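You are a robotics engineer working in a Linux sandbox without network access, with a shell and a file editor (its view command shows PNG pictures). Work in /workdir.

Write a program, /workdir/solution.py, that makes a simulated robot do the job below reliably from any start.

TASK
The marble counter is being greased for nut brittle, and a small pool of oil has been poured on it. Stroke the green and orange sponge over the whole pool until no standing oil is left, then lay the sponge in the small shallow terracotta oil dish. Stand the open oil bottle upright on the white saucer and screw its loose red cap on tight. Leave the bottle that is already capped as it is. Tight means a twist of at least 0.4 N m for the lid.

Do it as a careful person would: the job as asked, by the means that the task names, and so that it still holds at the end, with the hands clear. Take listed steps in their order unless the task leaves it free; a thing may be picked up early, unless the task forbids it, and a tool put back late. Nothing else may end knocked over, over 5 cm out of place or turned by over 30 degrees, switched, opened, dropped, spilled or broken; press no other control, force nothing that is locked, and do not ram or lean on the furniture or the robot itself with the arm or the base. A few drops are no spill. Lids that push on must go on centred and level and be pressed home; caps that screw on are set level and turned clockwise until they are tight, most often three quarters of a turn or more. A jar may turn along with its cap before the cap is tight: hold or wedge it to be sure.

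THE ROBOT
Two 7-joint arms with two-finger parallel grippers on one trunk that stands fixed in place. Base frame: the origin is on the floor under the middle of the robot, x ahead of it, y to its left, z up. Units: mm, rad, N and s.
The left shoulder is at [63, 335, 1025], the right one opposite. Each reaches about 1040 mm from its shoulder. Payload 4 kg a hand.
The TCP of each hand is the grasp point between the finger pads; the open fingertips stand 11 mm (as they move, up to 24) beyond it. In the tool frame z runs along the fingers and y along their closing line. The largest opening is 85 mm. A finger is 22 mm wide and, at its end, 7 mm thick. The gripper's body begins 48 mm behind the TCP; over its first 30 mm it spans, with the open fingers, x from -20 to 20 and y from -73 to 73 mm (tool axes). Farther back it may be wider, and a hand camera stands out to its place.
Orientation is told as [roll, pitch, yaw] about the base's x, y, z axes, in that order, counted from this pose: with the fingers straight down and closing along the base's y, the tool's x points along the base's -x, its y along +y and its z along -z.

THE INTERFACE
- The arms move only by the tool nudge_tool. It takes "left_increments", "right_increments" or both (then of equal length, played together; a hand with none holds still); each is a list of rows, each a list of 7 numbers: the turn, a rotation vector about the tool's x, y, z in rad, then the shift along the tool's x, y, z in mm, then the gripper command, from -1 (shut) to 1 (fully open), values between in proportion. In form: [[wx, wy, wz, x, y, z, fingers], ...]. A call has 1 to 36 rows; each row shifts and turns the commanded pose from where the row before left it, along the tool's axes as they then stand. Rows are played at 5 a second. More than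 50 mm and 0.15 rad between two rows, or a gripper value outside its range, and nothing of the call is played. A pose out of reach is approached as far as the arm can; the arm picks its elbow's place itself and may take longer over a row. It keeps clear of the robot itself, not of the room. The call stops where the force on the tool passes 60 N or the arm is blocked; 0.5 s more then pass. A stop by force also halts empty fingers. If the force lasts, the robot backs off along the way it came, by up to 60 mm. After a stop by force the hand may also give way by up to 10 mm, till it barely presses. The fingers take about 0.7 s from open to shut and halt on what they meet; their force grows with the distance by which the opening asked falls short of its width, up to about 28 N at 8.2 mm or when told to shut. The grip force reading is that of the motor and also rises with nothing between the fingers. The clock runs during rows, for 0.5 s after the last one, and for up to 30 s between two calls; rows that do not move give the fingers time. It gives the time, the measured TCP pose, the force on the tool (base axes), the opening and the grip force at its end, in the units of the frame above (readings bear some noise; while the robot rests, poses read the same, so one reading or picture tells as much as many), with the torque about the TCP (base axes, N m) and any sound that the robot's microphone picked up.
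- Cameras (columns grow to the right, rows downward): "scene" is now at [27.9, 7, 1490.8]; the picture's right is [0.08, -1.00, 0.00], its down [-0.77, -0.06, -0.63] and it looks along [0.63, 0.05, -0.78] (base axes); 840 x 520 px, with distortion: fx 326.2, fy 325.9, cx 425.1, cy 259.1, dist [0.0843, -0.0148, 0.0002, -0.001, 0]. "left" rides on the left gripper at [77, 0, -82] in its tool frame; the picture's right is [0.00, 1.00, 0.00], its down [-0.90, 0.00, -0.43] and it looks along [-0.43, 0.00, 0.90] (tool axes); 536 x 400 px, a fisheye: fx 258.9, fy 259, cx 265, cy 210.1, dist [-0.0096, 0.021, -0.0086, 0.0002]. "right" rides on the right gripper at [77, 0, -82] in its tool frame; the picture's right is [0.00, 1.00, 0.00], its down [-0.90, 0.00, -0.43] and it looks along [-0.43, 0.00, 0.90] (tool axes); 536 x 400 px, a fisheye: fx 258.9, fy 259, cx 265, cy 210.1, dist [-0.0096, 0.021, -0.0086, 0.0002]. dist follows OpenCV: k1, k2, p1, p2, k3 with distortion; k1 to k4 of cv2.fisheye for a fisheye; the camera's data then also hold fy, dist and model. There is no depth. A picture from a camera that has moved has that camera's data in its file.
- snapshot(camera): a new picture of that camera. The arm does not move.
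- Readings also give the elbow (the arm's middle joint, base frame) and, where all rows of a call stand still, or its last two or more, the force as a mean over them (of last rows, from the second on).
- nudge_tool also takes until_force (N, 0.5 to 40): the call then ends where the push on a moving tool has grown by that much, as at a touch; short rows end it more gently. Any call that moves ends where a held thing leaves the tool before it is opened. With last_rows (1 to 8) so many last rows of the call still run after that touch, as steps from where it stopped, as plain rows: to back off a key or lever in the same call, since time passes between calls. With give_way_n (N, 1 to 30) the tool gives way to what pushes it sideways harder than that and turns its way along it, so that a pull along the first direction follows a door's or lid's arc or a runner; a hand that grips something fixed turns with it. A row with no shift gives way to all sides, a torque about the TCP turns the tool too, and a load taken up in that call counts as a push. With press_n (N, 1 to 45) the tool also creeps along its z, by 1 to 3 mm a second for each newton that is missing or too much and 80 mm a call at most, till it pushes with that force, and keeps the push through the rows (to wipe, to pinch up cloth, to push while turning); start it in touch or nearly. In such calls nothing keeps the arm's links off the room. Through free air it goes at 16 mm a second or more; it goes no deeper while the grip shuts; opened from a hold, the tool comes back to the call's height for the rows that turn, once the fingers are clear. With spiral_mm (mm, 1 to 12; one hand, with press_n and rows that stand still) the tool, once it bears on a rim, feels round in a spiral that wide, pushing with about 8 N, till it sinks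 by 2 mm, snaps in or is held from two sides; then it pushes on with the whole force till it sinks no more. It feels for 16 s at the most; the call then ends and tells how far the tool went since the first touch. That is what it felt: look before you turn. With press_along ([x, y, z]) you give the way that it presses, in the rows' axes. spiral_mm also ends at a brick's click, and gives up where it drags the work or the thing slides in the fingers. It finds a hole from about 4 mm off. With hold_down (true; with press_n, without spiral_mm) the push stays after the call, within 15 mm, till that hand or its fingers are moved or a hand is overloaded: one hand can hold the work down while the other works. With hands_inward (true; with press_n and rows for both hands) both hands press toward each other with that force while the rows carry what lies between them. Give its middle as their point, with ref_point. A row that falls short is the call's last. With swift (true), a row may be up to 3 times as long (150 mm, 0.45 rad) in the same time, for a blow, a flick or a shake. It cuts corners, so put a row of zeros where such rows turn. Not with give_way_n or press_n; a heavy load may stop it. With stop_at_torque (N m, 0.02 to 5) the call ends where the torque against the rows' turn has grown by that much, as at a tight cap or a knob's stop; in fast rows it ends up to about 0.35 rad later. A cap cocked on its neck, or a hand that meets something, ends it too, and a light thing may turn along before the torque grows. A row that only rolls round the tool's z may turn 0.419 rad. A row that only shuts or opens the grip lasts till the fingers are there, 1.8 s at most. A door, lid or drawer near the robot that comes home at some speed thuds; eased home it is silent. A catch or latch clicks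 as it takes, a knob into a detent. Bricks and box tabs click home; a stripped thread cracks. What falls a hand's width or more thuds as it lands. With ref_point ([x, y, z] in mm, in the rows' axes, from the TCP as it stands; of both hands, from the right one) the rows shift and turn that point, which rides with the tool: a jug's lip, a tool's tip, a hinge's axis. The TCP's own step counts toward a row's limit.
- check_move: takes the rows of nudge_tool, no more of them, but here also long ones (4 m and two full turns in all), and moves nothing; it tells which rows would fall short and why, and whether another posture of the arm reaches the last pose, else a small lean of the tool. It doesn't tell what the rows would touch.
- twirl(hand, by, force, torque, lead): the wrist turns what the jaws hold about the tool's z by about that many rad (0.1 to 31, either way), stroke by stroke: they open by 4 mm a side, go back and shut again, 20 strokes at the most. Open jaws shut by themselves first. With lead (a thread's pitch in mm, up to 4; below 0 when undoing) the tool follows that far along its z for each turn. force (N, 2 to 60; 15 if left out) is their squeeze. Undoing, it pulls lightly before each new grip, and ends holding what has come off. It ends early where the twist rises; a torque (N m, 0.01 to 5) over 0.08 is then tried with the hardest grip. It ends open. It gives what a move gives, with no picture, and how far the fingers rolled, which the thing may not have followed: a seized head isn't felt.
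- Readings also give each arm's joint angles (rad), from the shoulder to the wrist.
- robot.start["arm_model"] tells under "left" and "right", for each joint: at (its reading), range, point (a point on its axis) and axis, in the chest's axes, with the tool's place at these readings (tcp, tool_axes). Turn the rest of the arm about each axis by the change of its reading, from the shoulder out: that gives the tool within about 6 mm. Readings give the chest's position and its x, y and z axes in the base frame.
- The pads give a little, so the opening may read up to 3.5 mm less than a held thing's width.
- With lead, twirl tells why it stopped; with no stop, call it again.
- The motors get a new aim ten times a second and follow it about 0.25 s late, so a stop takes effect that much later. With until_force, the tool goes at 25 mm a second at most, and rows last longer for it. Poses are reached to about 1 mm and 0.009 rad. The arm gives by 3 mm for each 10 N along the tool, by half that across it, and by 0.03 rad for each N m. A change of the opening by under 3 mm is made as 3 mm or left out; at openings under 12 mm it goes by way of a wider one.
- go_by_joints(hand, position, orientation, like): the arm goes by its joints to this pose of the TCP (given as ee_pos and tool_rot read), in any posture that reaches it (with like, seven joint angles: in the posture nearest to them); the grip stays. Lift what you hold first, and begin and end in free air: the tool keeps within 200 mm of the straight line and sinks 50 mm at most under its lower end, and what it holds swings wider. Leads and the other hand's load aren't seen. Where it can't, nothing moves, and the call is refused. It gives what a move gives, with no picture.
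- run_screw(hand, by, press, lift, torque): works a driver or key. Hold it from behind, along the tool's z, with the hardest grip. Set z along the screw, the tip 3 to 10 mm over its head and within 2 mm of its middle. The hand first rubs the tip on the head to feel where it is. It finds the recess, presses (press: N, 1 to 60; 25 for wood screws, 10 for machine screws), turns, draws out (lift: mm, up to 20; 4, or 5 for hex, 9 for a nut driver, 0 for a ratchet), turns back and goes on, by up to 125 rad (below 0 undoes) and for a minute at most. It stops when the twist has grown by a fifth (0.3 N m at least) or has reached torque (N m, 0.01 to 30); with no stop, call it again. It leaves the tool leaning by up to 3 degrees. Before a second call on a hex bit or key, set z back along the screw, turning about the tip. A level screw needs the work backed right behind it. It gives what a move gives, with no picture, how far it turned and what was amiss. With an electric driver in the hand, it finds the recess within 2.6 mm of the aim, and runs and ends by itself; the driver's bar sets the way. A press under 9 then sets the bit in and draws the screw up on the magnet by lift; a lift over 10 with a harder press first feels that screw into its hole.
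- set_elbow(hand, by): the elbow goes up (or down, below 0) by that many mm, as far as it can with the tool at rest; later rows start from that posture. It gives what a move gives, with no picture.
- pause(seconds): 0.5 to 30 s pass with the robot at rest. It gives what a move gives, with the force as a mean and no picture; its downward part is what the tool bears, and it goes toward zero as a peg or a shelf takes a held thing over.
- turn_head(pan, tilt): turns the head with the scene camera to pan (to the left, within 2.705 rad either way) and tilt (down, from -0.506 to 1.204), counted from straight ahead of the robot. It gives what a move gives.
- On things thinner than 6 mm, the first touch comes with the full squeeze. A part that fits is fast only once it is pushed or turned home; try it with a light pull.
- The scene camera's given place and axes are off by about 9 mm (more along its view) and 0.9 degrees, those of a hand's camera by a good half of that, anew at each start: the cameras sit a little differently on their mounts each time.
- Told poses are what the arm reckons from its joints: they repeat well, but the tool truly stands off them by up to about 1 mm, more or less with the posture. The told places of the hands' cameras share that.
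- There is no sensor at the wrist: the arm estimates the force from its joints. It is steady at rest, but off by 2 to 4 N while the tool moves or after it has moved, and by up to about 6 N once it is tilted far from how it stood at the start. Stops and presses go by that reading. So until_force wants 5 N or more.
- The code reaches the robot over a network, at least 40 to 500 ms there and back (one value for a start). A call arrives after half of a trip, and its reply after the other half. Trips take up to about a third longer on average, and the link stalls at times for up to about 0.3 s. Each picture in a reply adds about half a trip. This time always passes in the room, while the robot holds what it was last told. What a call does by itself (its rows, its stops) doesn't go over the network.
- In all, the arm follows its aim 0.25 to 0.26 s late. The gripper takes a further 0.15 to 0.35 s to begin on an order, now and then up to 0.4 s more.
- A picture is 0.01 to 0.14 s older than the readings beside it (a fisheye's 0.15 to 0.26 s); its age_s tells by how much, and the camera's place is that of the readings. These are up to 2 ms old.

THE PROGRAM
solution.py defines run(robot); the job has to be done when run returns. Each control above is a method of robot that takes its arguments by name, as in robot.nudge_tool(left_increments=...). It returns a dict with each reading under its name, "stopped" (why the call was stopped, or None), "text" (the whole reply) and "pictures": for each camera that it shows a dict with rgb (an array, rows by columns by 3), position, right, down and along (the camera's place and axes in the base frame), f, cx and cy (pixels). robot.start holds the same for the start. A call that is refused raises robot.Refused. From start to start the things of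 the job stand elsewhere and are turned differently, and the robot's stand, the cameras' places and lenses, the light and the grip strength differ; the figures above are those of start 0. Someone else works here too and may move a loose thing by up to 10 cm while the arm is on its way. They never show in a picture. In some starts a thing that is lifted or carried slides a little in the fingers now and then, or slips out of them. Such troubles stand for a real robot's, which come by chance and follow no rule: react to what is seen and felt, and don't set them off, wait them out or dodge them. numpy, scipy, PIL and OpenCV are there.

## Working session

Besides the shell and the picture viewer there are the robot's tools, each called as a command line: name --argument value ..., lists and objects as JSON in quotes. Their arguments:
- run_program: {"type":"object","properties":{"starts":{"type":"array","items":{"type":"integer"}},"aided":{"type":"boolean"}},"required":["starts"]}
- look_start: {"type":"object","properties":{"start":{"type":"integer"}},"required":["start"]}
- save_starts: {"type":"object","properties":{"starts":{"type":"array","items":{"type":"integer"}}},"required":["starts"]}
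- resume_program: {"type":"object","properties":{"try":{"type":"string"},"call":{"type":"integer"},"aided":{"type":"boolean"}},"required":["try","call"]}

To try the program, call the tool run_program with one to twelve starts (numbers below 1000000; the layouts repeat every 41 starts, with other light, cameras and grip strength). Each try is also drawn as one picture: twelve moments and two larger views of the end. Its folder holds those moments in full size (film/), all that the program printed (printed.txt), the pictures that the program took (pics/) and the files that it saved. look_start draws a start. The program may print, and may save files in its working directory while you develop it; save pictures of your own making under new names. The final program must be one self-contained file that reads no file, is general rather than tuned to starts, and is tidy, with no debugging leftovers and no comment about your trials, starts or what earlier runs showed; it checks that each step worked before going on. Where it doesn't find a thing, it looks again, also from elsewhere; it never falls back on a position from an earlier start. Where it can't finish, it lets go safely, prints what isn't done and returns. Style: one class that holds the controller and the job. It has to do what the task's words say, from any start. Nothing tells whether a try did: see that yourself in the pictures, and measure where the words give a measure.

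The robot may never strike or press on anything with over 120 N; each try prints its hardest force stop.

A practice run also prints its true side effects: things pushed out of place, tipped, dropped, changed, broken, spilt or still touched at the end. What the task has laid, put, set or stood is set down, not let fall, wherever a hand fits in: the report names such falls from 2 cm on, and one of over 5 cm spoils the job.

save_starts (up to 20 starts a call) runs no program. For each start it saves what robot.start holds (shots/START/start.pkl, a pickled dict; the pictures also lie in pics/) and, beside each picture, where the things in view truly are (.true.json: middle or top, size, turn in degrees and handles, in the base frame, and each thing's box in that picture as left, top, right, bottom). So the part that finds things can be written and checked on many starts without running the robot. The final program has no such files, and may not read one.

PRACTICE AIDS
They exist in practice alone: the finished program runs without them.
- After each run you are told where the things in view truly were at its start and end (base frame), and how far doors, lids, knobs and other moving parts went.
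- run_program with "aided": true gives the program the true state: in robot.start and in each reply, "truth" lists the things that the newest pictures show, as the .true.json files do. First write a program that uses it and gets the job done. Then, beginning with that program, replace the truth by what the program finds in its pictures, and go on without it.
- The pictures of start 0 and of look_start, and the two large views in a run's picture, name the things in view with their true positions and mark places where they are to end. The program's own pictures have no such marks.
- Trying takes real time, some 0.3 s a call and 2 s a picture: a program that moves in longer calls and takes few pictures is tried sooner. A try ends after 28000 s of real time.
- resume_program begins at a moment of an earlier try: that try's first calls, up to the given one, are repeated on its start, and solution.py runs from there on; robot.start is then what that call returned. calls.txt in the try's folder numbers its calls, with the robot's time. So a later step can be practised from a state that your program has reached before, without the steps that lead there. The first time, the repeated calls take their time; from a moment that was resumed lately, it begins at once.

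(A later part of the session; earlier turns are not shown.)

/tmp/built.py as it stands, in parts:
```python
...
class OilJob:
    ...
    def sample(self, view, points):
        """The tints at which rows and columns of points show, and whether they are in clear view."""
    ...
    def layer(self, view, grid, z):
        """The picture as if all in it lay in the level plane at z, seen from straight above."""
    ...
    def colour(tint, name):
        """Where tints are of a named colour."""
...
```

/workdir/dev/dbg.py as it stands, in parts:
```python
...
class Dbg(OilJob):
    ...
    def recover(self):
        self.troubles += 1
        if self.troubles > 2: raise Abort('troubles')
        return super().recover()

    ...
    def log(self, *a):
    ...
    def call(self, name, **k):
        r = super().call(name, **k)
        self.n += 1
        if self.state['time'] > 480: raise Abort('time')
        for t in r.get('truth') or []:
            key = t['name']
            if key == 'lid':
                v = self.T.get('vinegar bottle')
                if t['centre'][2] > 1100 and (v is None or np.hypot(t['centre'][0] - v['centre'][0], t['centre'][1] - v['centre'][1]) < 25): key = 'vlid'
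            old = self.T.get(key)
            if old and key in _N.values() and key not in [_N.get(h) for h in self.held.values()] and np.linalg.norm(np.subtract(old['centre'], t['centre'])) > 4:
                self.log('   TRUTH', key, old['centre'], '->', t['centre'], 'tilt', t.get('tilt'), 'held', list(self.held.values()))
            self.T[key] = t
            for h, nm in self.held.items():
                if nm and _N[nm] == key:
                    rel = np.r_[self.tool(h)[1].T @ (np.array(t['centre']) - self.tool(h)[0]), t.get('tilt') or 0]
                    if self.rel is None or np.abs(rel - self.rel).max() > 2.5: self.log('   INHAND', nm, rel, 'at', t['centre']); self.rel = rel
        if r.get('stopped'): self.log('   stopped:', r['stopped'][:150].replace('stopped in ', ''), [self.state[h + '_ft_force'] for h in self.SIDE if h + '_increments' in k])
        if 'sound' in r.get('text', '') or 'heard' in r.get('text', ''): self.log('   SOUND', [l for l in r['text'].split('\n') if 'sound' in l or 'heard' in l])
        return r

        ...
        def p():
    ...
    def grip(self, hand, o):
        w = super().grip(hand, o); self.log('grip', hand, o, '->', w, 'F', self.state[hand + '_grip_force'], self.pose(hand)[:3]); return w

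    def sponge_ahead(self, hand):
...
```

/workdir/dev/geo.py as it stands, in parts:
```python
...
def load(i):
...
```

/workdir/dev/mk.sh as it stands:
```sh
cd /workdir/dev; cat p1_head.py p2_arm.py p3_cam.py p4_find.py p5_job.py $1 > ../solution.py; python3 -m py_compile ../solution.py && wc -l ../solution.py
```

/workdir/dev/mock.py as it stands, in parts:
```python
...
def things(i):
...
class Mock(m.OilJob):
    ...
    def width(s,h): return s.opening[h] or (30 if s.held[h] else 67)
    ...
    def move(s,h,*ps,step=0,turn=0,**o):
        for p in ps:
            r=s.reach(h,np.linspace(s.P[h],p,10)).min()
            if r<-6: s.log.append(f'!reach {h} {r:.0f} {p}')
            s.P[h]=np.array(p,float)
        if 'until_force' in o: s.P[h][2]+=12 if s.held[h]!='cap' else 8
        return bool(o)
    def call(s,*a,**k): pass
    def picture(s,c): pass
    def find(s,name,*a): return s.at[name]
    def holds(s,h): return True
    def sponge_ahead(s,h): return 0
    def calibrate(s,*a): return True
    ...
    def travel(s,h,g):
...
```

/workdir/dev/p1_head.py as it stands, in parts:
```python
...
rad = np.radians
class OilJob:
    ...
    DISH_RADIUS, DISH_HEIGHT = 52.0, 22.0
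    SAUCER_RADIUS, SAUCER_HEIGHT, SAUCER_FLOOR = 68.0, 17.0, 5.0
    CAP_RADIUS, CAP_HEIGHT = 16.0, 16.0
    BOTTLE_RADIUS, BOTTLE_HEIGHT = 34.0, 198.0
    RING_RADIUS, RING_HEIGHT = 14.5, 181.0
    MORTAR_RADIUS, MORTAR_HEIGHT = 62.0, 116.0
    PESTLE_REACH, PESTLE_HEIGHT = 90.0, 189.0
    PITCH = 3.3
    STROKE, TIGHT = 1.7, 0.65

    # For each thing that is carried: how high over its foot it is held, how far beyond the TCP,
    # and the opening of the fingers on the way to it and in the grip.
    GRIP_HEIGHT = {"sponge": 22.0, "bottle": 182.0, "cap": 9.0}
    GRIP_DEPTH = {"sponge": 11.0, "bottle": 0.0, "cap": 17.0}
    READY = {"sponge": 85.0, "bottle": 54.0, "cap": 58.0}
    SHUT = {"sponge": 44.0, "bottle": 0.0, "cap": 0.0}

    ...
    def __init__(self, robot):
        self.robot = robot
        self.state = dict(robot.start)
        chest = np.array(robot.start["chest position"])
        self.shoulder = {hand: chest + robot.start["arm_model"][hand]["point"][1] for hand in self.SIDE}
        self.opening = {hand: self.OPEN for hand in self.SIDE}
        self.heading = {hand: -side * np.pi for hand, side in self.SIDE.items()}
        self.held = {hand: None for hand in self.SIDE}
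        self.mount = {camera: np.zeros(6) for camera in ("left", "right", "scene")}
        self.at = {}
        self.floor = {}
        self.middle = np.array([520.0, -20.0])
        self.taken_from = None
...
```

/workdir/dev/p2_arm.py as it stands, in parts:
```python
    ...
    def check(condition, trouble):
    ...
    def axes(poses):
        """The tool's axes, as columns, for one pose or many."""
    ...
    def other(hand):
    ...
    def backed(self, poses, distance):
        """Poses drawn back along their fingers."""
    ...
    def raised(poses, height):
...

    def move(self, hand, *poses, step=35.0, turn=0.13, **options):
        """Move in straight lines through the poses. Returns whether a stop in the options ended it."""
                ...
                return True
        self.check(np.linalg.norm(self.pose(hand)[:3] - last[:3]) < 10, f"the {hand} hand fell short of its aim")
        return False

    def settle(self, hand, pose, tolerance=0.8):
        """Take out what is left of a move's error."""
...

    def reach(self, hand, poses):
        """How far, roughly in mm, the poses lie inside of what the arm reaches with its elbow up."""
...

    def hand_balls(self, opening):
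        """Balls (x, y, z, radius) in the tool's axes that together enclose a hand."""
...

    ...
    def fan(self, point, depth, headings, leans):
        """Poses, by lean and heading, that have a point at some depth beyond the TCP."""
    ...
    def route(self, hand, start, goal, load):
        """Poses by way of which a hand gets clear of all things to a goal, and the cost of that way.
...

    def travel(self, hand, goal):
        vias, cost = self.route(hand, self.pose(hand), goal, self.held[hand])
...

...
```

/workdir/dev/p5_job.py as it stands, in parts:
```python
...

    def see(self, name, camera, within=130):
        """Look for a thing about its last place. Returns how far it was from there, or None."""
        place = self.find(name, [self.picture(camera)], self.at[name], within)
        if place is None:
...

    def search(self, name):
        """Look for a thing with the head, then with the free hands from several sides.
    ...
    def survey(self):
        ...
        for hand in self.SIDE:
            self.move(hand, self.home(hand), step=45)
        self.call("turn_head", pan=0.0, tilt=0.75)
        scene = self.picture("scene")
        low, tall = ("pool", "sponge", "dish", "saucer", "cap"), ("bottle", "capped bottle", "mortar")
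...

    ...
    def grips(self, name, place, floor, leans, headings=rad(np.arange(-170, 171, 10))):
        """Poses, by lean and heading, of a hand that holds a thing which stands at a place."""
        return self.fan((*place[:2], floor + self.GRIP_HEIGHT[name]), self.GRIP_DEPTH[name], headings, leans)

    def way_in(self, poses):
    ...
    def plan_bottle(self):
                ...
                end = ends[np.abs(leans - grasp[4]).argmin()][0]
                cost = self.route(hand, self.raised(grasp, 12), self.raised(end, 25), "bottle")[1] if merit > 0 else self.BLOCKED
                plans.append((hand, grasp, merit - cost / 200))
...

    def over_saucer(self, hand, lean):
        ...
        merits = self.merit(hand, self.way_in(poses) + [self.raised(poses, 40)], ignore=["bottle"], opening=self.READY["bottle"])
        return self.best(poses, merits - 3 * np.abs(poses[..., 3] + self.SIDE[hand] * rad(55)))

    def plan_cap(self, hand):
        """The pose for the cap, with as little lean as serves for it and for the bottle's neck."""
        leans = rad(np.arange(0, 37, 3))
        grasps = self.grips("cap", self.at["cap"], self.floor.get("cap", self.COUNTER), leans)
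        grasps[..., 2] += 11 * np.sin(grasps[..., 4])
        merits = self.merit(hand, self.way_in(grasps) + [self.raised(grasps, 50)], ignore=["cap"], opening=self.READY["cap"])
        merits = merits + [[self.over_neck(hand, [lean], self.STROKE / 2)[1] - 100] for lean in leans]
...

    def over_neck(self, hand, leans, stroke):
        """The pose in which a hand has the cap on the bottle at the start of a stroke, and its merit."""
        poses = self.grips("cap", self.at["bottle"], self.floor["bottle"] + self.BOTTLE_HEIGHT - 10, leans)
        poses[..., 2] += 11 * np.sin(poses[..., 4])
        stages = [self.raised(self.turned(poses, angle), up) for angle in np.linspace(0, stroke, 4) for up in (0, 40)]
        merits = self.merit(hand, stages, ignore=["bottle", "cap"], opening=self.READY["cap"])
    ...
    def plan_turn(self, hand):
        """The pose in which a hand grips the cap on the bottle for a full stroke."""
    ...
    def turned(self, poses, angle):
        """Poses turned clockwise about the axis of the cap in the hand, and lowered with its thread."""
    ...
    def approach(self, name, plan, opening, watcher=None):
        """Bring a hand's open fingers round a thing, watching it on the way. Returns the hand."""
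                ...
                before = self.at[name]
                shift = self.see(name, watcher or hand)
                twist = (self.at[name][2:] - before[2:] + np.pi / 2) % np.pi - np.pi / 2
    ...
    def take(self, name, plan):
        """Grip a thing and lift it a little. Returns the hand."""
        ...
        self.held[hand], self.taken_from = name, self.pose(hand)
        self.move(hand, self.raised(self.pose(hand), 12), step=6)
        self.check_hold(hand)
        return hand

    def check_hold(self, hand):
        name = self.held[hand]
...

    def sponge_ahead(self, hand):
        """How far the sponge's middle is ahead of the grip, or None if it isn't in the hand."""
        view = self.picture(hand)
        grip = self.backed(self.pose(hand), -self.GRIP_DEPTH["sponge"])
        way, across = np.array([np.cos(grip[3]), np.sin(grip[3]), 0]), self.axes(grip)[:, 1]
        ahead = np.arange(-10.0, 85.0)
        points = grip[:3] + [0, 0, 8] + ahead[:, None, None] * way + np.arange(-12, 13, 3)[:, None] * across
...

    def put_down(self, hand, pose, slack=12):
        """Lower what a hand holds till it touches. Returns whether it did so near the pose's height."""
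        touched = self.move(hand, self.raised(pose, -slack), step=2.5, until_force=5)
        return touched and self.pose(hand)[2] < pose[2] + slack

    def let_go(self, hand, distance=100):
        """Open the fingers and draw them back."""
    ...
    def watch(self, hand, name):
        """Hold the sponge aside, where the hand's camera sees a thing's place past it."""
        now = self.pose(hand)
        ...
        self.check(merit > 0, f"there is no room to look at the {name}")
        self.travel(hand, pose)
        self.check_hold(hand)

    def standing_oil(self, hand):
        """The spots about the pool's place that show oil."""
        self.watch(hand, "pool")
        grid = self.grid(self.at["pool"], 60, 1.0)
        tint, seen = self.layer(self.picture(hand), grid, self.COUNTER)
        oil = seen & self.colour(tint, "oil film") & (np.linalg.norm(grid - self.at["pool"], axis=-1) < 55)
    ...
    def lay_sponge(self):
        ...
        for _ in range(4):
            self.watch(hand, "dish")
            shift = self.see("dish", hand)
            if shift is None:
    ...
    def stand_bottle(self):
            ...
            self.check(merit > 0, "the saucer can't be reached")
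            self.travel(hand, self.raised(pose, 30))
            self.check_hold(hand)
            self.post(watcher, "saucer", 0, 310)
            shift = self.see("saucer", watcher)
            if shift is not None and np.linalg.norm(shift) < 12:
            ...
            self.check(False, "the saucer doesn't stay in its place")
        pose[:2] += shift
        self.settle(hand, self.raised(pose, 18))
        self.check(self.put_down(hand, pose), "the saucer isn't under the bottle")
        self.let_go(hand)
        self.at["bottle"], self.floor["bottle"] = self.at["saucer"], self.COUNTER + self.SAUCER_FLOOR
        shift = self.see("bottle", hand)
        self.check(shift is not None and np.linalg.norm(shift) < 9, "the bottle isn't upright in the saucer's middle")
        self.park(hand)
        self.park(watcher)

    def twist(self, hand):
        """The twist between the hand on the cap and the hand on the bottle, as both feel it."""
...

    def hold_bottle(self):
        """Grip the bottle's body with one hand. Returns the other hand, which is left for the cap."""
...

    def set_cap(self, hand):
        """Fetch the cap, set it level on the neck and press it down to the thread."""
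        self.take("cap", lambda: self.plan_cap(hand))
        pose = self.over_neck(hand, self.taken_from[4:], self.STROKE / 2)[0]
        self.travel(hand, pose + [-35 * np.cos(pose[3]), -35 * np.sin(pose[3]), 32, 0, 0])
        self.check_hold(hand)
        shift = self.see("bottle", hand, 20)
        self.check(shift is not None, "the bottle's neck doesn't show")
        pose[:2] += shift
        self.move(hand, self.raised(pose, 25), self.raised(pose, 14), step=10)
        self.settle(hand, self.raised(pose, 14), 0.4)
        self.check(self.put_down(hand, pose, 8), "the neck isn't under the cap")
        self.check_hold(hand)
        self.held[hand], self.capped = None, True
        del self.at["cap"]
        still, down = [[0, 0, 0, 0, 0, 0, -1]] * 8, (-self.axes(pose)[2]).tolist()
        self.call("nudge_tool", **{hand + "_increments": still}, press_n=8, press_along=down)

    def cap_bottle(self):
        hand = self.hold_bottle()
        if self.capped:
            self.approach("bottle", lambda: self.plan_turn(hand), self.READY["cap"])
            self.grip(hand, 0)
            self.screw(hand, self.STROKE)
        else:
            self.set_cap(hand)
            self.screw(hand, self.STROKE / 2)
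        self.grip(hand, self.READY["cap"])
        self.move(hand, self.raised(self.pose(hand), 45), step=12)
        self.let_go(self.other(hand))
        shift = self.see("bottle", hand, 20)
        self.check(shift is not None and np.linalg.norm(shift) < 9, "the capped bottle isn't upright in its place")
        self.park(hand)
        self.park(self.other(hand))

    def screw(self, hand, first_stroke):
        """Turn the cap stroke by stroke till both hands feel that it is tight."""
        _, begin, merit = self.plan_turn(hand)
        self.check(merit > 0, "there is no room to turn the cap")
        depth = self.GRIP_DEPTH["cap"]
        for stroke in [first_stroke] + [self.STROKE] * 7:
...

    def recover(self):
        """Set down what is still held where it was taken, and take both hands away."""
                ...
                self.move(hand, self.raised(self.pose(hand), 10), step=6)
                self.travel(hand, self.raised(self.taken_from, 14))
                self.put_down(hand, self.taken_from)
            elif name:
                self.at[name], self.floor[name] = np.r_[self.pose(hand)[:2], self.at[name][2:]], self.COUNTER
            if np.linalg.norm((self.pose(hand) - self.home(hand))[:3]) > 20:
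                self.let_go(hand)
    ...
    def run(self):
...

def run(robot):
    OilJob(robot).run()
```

```bash
cd /workdir/dev; python3 - <<'E'
def sub(s,a,b,n=1):
    assert s.count(a)>=1, a
    return s.replace(a,b)
s=open('p2_arm.py').read()
a=s.index('    def reach(self'); b=s.index('    def hand_balls')
s=s[:a]+'''    def arm(self, hand, poses):
        """Where the wrist and the elbow are, from the shoulder, for poses reached with the elbow up."""
        wrist = poses[..., :3] - self.WRIST_TO_TCP * self.axes(poses)[..., 2] - self.shoulder[hand]
        length = np.linalg.norm(wrist, axis=-1, keepdims=True)
        line = wrist / length
        up = [0, 0, 1] - line * line[..., 2:]
        up /= np.linalg.norm(up, axis=-1, keepdims=True) + 1e-9
        cosine = np.clip((length**2 + self.FOREARM**2 - self.UPPER_ARM**2) / (2 * length * self.FOREARM), -1, 1)
        return wrist, wrist - self.FOREARM * (line * cosine - up * np.sqrt(1 - cosine**2))

    def reach(self, hand, poses):
        """How far, roughly in mm, the poses lie inside of what the arm reaches with ease.

        It has to pass the head's mast, and a straight wrist would make the elbow swing out.
        """
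        wrist, elbow = self.arm(hand, poses)
        length, level, shoulder = np.linalg.norm(wrist, axis=-1), wrist[..., :2], self.shoulder[hand][:2]
        nearest = (-(level @ shoulder) / (level**2).sum(-1)).clip(0, 1)
        to_mast = np.linalg.norm(shoulder + nearest[..., None] * level, axis=-1) - self.MAST_RADIUS
        bend = np.arccos(np.clip(((wrist - elbow) * self.axes(poses)[..., 2]).sum(-1) / self.FOREARM, -1, 1))
        twist = np.abs(poses[..., 3] - np.arctan2(level[..., 1], level[..., 0]))
        angles = np.min([rad(114) - bend, bend - rad(16), rad(155) - twist], axis=0)
        return np.min([724 - length, length - 285, to_mast, 300 * angles], axis=0)

'''+s[b:]
a=s.index('    def travel(self')
s=s[:a]+'''    def travel(self, hand, goal, **options):
        """Go to a pose with the elbow up, clear of all things."""
        vias, cost = self.route(hand, self.pose(hand), goal, self.held[hand])
        self.check(cost < self.BLOCKED, f"the {hand} hand has no free way")
        sag = (self.shoulder[hand] + self.arm(hand, self.pose(hand))[1] - self.state[hand + "_elbow"])[2]
        if sag > 30:
            self.call("set_elbow", hand=hand, by=float(sag + 20))
        self.move(hand, *vias, goal, step=20 if self.held[hand] else 35, **options)

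    def home(self, hand):
        side = self.SIDE[hand]
        return np.array([330, side * 400, 1240, -side * rad(50), rad(20)])

    def is_home(self, hand):
        return np.linalg.norm((self.pose(hand) - self.home(hand))[:3]) < 20

    def park(self, hand):
        """Take an empty hand out of the way and out of the head's view, and put its arm in its first posture."""
        if not self.is_home(hand):
            self.travel(hand, self.home(hand), tolerance=150)
        rest = self.rest[hand]
        astray = np.linalg.norm(np.subtract(self.state[hand + "_elbow"], rest[hand + "_elbow"])) > 110
        if astray or self.state[hand + "_joint angles"][5] < 0 or not self.is_home(hand):
            self.call("go_by_joints", hand=hand, position=rest[hand + "_ee_pos"],
                      orientation=rest[hand + "_tool_rot"], like=rest[hand + "_joint angles"])
'''
s=sub(s,"def move(self, hand, *poses, step=35.0, turn=0.13, **options):","def move(self, hand, *poses, step=35.0, turn=0.13, tolerance=12.0, **options):")
s=sub(s,"last[:3]) < 10, f","last[:3]) < tolerance, f")
open('p2_arm.py','w').write(s)
s=open('p1_head.py').read()
s=sub(s,"        self.at = {}\n","        self.rest = {}\n        self.at = {}\n")
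s=sub(s,"STROKE, TIGHT = 1.7, 0.65","STROKE, TIGHT = 1.7, 0.68")
open('p1_head.py','w').write(s)

s=open('p5_job.py').read()
s=sub(s,'''            self.move(hand, self.home(hand), step=45)
        self.call("turn_head"''','''            self.move(hand, self.home(hand), step=45)
            self.rest.setdefault(hand, dict(self.state))
        self.call("turn_head"''')
s=sub(s,'''    def see(self, name, camera, within=130):
        """Look for a thing about its last place. Returns how far it was from there, or None."""
        place = self.find(name, [self.picture(camera)], self.at[name], within)''','''    def see(self, name, view, within=130):
        """Look for a thing about its last place. Returns how far it was from there, or None."""
        place = self.find(name, [view], self.at[name], within)''')
s=sub(s,'self.see(name, watcher or hand)','self.see(name, self.picture(watcher or hand))')
s=sub(s,'self.see("dish", hand)','self.see("dish", view)')
s=sub(s,'self.see("saucer", watcher)','self.see("saucer", self.picture(watcher))')
s=sub(s,"poses[..., 3] + self.SIDE[hand] * rad(55)","poses[..., 3] + self.SIDE[hand] * rad(80)")
s=sub(s,'''        self.move(hand, self.raised(self.pose(hand), 12), step=6)
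''','''        self.move(hand, self.raised(self.pose(hand), 18), step=6)
''')
s=sub(s,'self.raised(grasp, 12), self.raised(end, 25)','self.raised(grasp, 18), self.raised(end, 45)')
a=s.index('    def check_hold('); b=s.index('    def put_down(')
s=s[:a]+'''    def check_hold(self, hand, view=None):
        self.check(self.holds(hand, view), f"the {self.held[hand]} isn't in the {hand} hand")

    def holds(self, hand, view=None):
        """Whether a hand still has its load. The soft sponge doesn't tell on the opening, so it is looked for."""
        if self.held[hand] == "sponge":
            return self.ahead(hand, view or self.picture(hand)) > -35
        return 20 < self.width(hand) < 36

    def ahead(self, hand, view):
        """How far the middle of the held sponge or cap shows ahead of the grip, going by its front edge."""
        name = self.held[hand]
        grip = self.backed(self.pose(hand), -self.GRIP_DEPTH[name])
        if name == "sponge":
            edge, height, wide, colours = self.SPONGE[0] / 2 + 3, 8, 12, ("green", "soaked")
        else:
            edge, height, wide, colours = self.CAP_RADIUS - 1.5, -self.cap_grip_height(grip[4]), 3, ("red",)
        line, way = np.arange(-10, 85, 0.5), np.array([np.cos(grip[3]), np.sin(grip[3]), 0])
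        points = grip[:3] + [0, 0, height] + line[:, None, None] * way
        tint = self.sample(view, points + np.linspace(-wide, wide, 9)[:, None] * self.axes(grip)[:, 1])[0]
        on = np.any([self.colour(tint, colour) for colour in colours], axis=0).mean(1) > 0.5
        return line[np.argmin(np.r_[on[:-1], False])] - edge

'''+s[b:]
s=sub(s,'''    def put_down(self, hand, pose, slack=12):
        """Lower what a hand holds till it touches. Returns whether it did so near the pose's height."""
        touched = self.move(hand, self.raised(pose, -slack), step=2.5, until_force=5)
        return touched and self.pose(hand)[2] < pose[2] + slack
''','''    def put_down(self, hand, pose, above=12, below=12):
        """Lower what a hand holds till it touches. Returns whether it did so near the pose's height."""
        touched = self.move(hand, self.raised(pose, -below), step=2.5, until_force=5)
        return touched and self.pose(hand)[2] < pose[2] + above
''')
s=sub(s,'''        self.travel(hand, pose)
        self.check_hold(hand)

    def standing_oil''','''        self.travel(hand, pose)
        view = self.picture(hand)
        self.check_hold(hand, view)
        return view

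    def standing_oil''')
s=sub(s,'''"""Hold the sponge aside, where the hand's camera sees a thing's place past it."""''','''"""Hold the sponge aside and take a picture of a thing's place past it."""''')
s=sub(s,'''        self.watch(hand, "pool")
        grid = self.grid(self.at["pool"], 60, 1.0)
        tint, seen = self.layer(self.picture(hand), grid, self.COUNTER)''','''        grid = self.grid(self.at["pool"], 60, 1.0)
        tint, seen = self.layer(self.watch(hand, "pool"), grid, self.COUNTER)''')
s=sub(s,'''            self.watch(hand, "dish")
            shift = self.see("dish", view)''','''            shift = self.see("dish", self.watch(hand, "dish"))''')
s=sub(s,'''        self.check_hold(hand)
        way = np.array([np.cos(pose[3]), np.sin(pose[3])])
        pose[:2] -= way * self.sponge_ahead(hand)
''','''        view = self.picture(hand)
        self.check_hold(hand, view)
        pose[:2] -= self.ahead(hand, view) * np.array([np.cos(pose[3]), np.sin(pose[3])])
''')
s=sub(s,'self.travel(hand, self.raised(pose, 30))','self.travel(hand, self.raised(pose, 45))')
s=sub(s,'''        pose[:2] += shift
        self.settle(hand, self.raised(pose, 18))
        self.check(self.put_down(hand, pose), "the saucer isn't under the bottle")''','''        pose[:2] += shift / 2
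        self.settle(hand, self.raised(pose, 26), 1.5)
        self.check(self.put_down(hand, pose, above=22), "the saucer isn't under the bottle")''')
s=sub(s,'''        shift = self.see("bottle", hand)
        self.check(shift is not None and np.linalg.norm(shift) < 9, "the bottle isn't upright in the saucer's middle")
        self.park(hand)
        self.park(watcher)
''','''        self.check_bottle(hand)

    def check_bottle(self, hand):
        """See that the bottle's top is over the saucer's middle, and take both hands away."""
        if self.see("bottle", self.picture(hand)) is None:
            self.search("bottle")
        self.check(np.linalg.norm(self.at["bottle"] - self.at["saucer"]) < 18, "the bottle isn't upright on the saucer")
        self.park(hand)
        self.park(self.other(hand))
''')
s=sub(s,'''        grasps = self.grips("cap", self.at["cap"], self.floor.get("cap", self.COUNTER), leans)
        grasps[..., 2] += 11 * np.sin(grasps[..., 4])
''','''        grasps = self.grips("cap", self.at["cap"], self.floor.get("cap", self.COUNTER), leans)
''')
s=sub(s,'''        poses[..., 2] += 11 * np.sin(poses[..., 4])
''','')
s=sub(s,'''        return self.fan((*place[:2], floor + self.GRIP_HEIGHT[name]), self.GRIP_DEPTH[name], headings, leans)
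''','''        poses = self.fan((*place[:2], floor), self.GRIP_DEPTH[name], headings, leans)
        poses[..., 2] += self.grip_height(name, poses[..., 4])
        return poses

    def grip_height(self, name, lean):
        """How high over its foot a thing is held. On the low cap the fingertips' corners have to stay clear."""
        return self.GRIP_HEIGHT[name] + (11 * np.sin(lean) if name == "cap" else 0)
''')
s=sub(s,"-self.cap_grip_height(grip[4])","-self.grip_height(name, grip[4])")
a=s.index('    def twist(self'); b=s.index('    def hold_bottle(')
s=s[:a]+'''    def feel(self, hand):
        """The twist between the cap and the bottle, as both hands feel it, and the pull on the bottle's holder."""
        self.call("pause", seconds=0.6)
        holder = self.other(hand)
        twist = (self.state[hand + "_torque"][2] - self.state[holder + "_torque"][2]) / 2
        return np.array([twist, self.state[holder + "_ft_force"][2]])

'''+s[b:]
a=s.index('    def set_cap(self'); b=s.index('    def recover(')
s=s[:a]+'''    def set_cap(self, hand):
        """Fetch the cap, set it level on the neck and start its thread."""
        self.take("cap", lambda: self.plan_cap(hand))
        pose = self.over_neck(hand, self.taken_from[4:], self.STROKE / 2)[0]
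        way = np.array([np.cos(pose[3]), np.sin(pose[3])])
        self.travel(hand, pose + [*(-38 * way), 32, 0, 0])
        self.check_hold(hand)
        view = self.picture(hand)
        shift = self.see("bottle", view, 20)
        self.check(shift is not None, "the bottle's neck doesn't show")
        # A slide along the fingers is the more a level one the more they lean.
        slide = self.ahead(hand, view).clip(-12, 12)
        pose[:2] += shift - (slide - slide.clip(-1.5, 1.5)) * pose[4] / rad(38) * way
        self.move(hand, self.raised(pose, 25), self.raised(pose, 14), step=10)
        self.settle(hand, self.raised(pose, 14), 0.5)
        self.check(self.put_down(hand, pose, below=18), "the neck isn't under the cap")
        still, down = [[0, 0, 0, 0, 0, 0, -1]] * 8, (-self.axes(pose)[2]).tolist()
        self.call("nudge_tool", **{hand + "_increments": still}, press_n=8, press_along=down)
        self.stroke(hand, self.STROKE / 2)
        self.check_hold(hand)
        rest, seat = self.feel(hand), self.pose(hand)
        self.move(hand, self.raised(seat, 6), step=2)
        pull = (self.feel(hand) - rest)[1]
        self.move(hand, seat, step=3)
        self.check(pull > 2, "the cap hasn't taken the thread")
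        self.held[hand], self.capped = None, True
        del self.at["cap"]

    def stroke(self, hand, angle):
        """Turn the cap clockwise by up to an angle. Returns whether it has come tight."""
        rest, first = self.feel(hand), self.pose(hand)
        arc = [self.turned(first, part) for part in np.linspace(0, angle, 7)[1:]]
        if not self.move(hand, *arc, turn=0.075, stop_at_torque=0.35):
            return False
        for _ in range(7):
            self.move(hand, self.turned(self.pose(hand), 0.08), turn=0.041)
            twist = (self.feel(hand) - rest)[0]
            if twist > self.TIGHT:
                break
        return twist > 0.8 * self.TIGHT

    def screw(self, hand):
        """Take new grips on the cap and turn it till both hands feel that it is tight."""
        _, begin, merit = self.plan_turn(hand)
        self.check(merit > 0, "there is no room to turn the cap")
        depth, begin = self.GRIP_DEPTH["cap"], self.raised(begin, -1.5)
        for _ in range(7):
            self.grip(hand, 46)
            on_axis = np.linspace(self.backed(self.pose(hand), -depth), self.backed(begin, -depth), 4)
            self.move(hand, *self.backed(on_axis[1:], depth), turn=0.14)
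            self.settle(hand, begin)
            self.check(26 < self.grip(hand, 0) < 36, "the cap isn't between the fingers")
            if self.stroke(hand, self.STROKE):
                return
        self.check(False, "the cap doesn't get tight")

    def cap_bottle(self):
        hand = self.hold_bottle()
        if self.capped:
            self.approach("bottle", lambda: self.plan_turn(hand), self.READY["cap"])
        else:
            self.set_cap(hand)
        self.screw(hand)
        self.grip(hand, self.READY["cap"])
        self.move(hand, self.raised(self.pose(hand), 45), step=12)
        self.let_go(self.other(hand))
        self.check_bottle(hand)

'''+s[b:]
s=sub(s,"if np.linalg.norm((self.pose(hand) - self.home(hand))[:3]) > 20:","if not self.is_home(hand):")
s=sub(s,"self.put_down(hand, self.taken_from)","self.put_down(hand, self.taken_from, below=18)")
s=sub(s,"self.raised(self.taken_from, 14))","self.raised(self.taken_from, 20))")
open('p5_job.py','w').write(s)

s=open('dbg.py').read()
a=s.index('    def sponge_ahead'); b=s.index('    def standing_oil')
s=s[:a]+'''    def ahead(self, hand, v):
        a = super().ahead(hand, v)
        if self.held[hand] == 'cap' or abs(a) > 4: self.log('ahead', self.held[hand], a)
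        return a

    def park(self, hand):
        try: super().park(hand)
        finally:
            e = np.subtract(self.state[hand + '_elbow'], self.rest[hand][hand + '_elbow'])
            if np.linalg.norm(e) > 60: self.log('   parked', hand, e, self.state[hand + '_joint angles'])

    def move(self, hand, *p, **k):
        try: return super().move(hand, *p, **k)
        finally:
            e = self.state[hand + '_elbow'] - self.shoulder[hand] - self.arm(hand, self.pose(hand))[1]; err = self.pose(hand) - p[-1]; q = self.state[hand + '_joint angles']
            if e[2] < -25 or q[5] < 0.2 or (np.linalg.norm(err[:3]) > 6 and 'until_force' not in k): self.log('   ARM', hand, self.pose(hand)[:3], np.degrees(self.pose(hand)[3:]), 'err', err[:3], 'elbow', e, q)

'''+s[b:]
a=s.index('    def twist('); b=s.index('def run(robot)')
s=s[:a]+'''    def feel(self, hand):
        t = super().feel(hand); o = self.other(hand); self.log('feel %.2f (%.2f %.2f) pull %.1f (%.1f)' % (t[0], self.state[hand + '_torque'][2], -self.state[o + '_torque'][2], t[1], self.state[hand + '_ft_force'][2]), self.pose(hand)[:3], 'hd %.2f' % self.pose(hand)[3]); return t

    def put_down(self, hand, pose, **k):
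        r = super().put_down(hand, pose, **k); self.log('put_down', self.held[hand], r, self.pose(hand)[:3] - pose[:3]); return r


'''+s[b:]
a=s.index('    def set_cap'); b=s.index('    n = 0')
s=s[:a]+s[b:]
s=sub(s,"        if r.get('stopped'):","        if name in ('set_elbow', 'go_by_joints'): self.log('   ' + name, k['hand'], k.get('by'))\n        if r.get('stopped') and 'as much as was asked' not in r['stopped']:")
s=sub(s,"w = super().grip(hand, o); self.log(","w = super().grip(hand, o)\n        if o < 45: self.log(")
s=sub(s,"self.pose(hand)[:3]); return w","self.pose(hand)[:3])\n        return w")
s=sub(s,"> 480","> 400")
s=sub(s,"self.troubles > 2","self.troubles > 2 or self.state['time'] > 330")
open('dbg.py','w').write(s)
s=open('mock.py').read()
s=s.replace("def holds(s,h): return True","def holds(s,h,v=None): return True\n    def park(s,h): s.is_home(h) or s.travel(h,s.home(h))\n    def stroke(s,*a): pass\n    def feel(s,h): s.n+=5; return np.array([s.n,s.n])")
s=s.replace("def sponge_ahead(s,h): return 0","def ahead(s,h,v): return np.float64(0)")
s=s.replace("s.P[h][2]+=12 if s.held[h]!='cap' else 8","s.P[h][2]+=12 if s.held[h]!='cap' else 18")
open('mock.py','w').write(s)
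E
sh mk.sh dbg.py; export OMP_NUM_THREADS=1; timeout 560 python3 mock.py 0 | cut -c1-330
```

```text
1240 ../solution.py
0 b[753.  29.] 8s sponge:l -101/15 m209 bottle:l -60/66 m188 [bottle room27 up32 c455] bottle:r 90/80 m144 cap:l -20/18 m140 screw 0/9 m123
1 b[830.  12.] 9s sponge:l -100/10 m217 bottle:l -30/51 m157 [bottle room21 up66 c1640] bottle:l -140/80 m119 cap:r 0/0 m186 screw 90/0 m134
2 b[896. 114.] 9s sponge:l -90/5 m226 [sponge room10 up38 c655] bottle:l -35/54 m150 [bottle room17 up79 c1842] bottle:r 100/80 m141 cap:l -30/15 m153 screw 0/6 m126
3 b[774. -17.] 9s sponge:r 31/10 m226 [sponge room8 up27 c348] bottle:r 5/66 m184 [bottle room26 up114 c1180] bottle:r 90/80 m143 cap:l -30/30 m133 screw -10/18 m119
4 b[938.  53.] 10s sponge:r 74/5 m229 bottle:l -35/72 m149 [bottle room12 up67 c1800] bottle:l -100/80 m115 cap:r 0/6 m172 screw 130/0 m129
5 b[862.  49.] 10s sponge:r 6/5 m228 bottle:l -20/54 m159 [bottle room12 up71 c1826] bottle:l -100/80 m115 cap:r 0/0 m182 screw 130/0 m129
6 b[743. 110.] 9s sponge:r 19/20 m220 [sponge room10 up28 c282] bottle:r 55/66 m188 [bottle room25 up32 c486] bottle:r 90/80 m144 cap:l -20/18 m140 screw 0/9 m123
7 b[794. -82.] 11s sponge:r 74/30 m205 bottle:r 0/66 m184 [bottle room25 up138 c1177] bottle:l -90/80 m119 cap:r 10/12 m160 screw 80/0 m128
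8 b[805. -50.] 10s sponge:r 102/25 m216 bottle:r 65/66 m186 [bottle room18 up32 c860] bottle:l -90/80 m118 cap:r 70/12 m126 screw 80/0 m128
9 b[912. 132.] 8s sponge:r 38/15 m224 bottle:l -5/57 m162 [bottle room12 up66 c1670] bottle:l -130/80 m117 cap:r 10/9 m172 screw 100/0 m133
10 b[739. 123.] 10s sponge:r 2/15 m202 bottle:r 55/66 m187 [bottle room25 up32 c513] bottle:r 90/80 m144 cap:l -30/30 m133 screw 0/24 m110
11 b[685. -20.] 12s sponge:l 7/0 m216 bottle:r 45/66 m187 [bottle room24 up32 c490] bottle:l -110/80 m118 cap:r 0/3 m180 screw 120/0 m131
12 b[929. 108.] 10s sponge:l -87/15 m223 bottle:l 0/54 m153 [bottle room12 up70 c1803] bottle:r 100/80 m141 cap:l -30/15 m154 screw -30/6 m128
13 b[960.  60.] 9s sponge:r 50/25 m219 bottle:l -30/69 m147 [bottle room12 up64 c1781] bottle:r 90/80 m144 cap:l -30/18 m145 screw -10/15 m120
14 b[746. -76.] 10s sponge:l -65/10 m226 bottle:l -60/66 m187 [bottle room23 up32 c641] bottle:l -130/80 m117 cap:r 10/9 m173 screw 100/0 m133
15 b[880.  56.] 12s sponge:r -90/5 m223 bottle:l -10/57 m160 [bottle room12 up63 c1724] bottle:l -100/80 m115 cap:r 0/0 m182 screw 130/0 m129
16 b[696.  -9.] 9s sponge:r -12/10 m229 bottle:r -30/66 m184 [bottle room25 up132 c1170] bottle:r 100/80 m141 cap:l -30/15 m146 screw -10/12 m123
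17 b[ 811. -111.] 12s sponge:r 47/25 m219 bottle:r 35/66 m187 [bottle room24 up32 c513] bottle:l -80/80 m119 cap:r 10/15 m153 screw 80/3 m127
18 b[876. 123.] 12s sponge:l 16/0 m234 bottle:l 0/54 m169 [bottle room12 up75 c1814] bottle:l -130/80 m117 cap:r 0/3 m183 screw 100/0 m133
19 b[934.  64.] 11s sponge:r 29/20 m223 bottle:l -10/60 m156 [bottle room12 up61 c1681] bottle:l -130/80 m115 cap:r 0/6 m175 screw 100/0 m132
20 b[743.  29.] 10s sponge:l -109/10 m206 bottle:r 80/69 m185 [bottle room24 up32 c622] bottle:r 100/80 m141 cap:l -30/15 m154 screw 0/6 m126
21 b[665.  27.] 10s sponge:l -42/0 m233 bottle:l -90/66 m188 [bottle room23 up32 c425] bottle:r 100/80 m141 cap:l -30/15 m154 screw -30/9 m127
22 b[859.  74.] 12s sponge:r 69/15 m216 bottle:l -15/51 m157 [bottle room12 up70 c1805] bottle:l -100/80 m119 cap:r 0/3 m179 screw 130/0 m130
23 b[ 747. -121.] 12s sponge:r -3/10 m228 bottle:l 10/72 m184 [bottle room25 up32 c591] bottle:l -100/80 m116 cap:r 0/6 m172 screw 130/0 m129
24 b[779. -26.] 11s sponge:r 25/20 m223 bottle:r 5/66 m184 [bottle room23 up126 c1163] bottle:l -90/80 m119 cap:r 10/15 m157 screw 80/0 m128
25 b[711. -52.] 11s sponge:l -87/0 m229 bottle:r 45/63 m186 [bottle room16 up32 c614] bottle:l -120/80 m118 cap:r 0/3 m182 screw 110/0 m132
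26 b[702. -58.] 12s sponge:r 69/5 m229 bottle:r -35/66 m184 [bottle room24 up123 c1168] bottle:l -100/80 m114 cap:r 0/3 m179 screw 130/0 m130
27 b[748. -90.] 10s sponge:r 109/20 m208 bottle:r -5/66 m184 [bottle room23 up142 c1268] bottle:l -90/80 m117 cap:r 0/6 m170 screw 80/0 m128
28 b[795. -74.] 10s sponge:l -39/15 m222 bottle:r 65/66 m187 [bottle room23 up32 c570] bottle:r 90/80 m144 cap:l -20/18 m140 screw 0/6 m124
29 b[897.  60.] 9s sponge:l -1/10 m228 bottle:r 50/84 m150 [bottle room13 up78 c2035] bottle:r 100/80 m141 cap:l -30/15 m146 screw -30/9 m125
```

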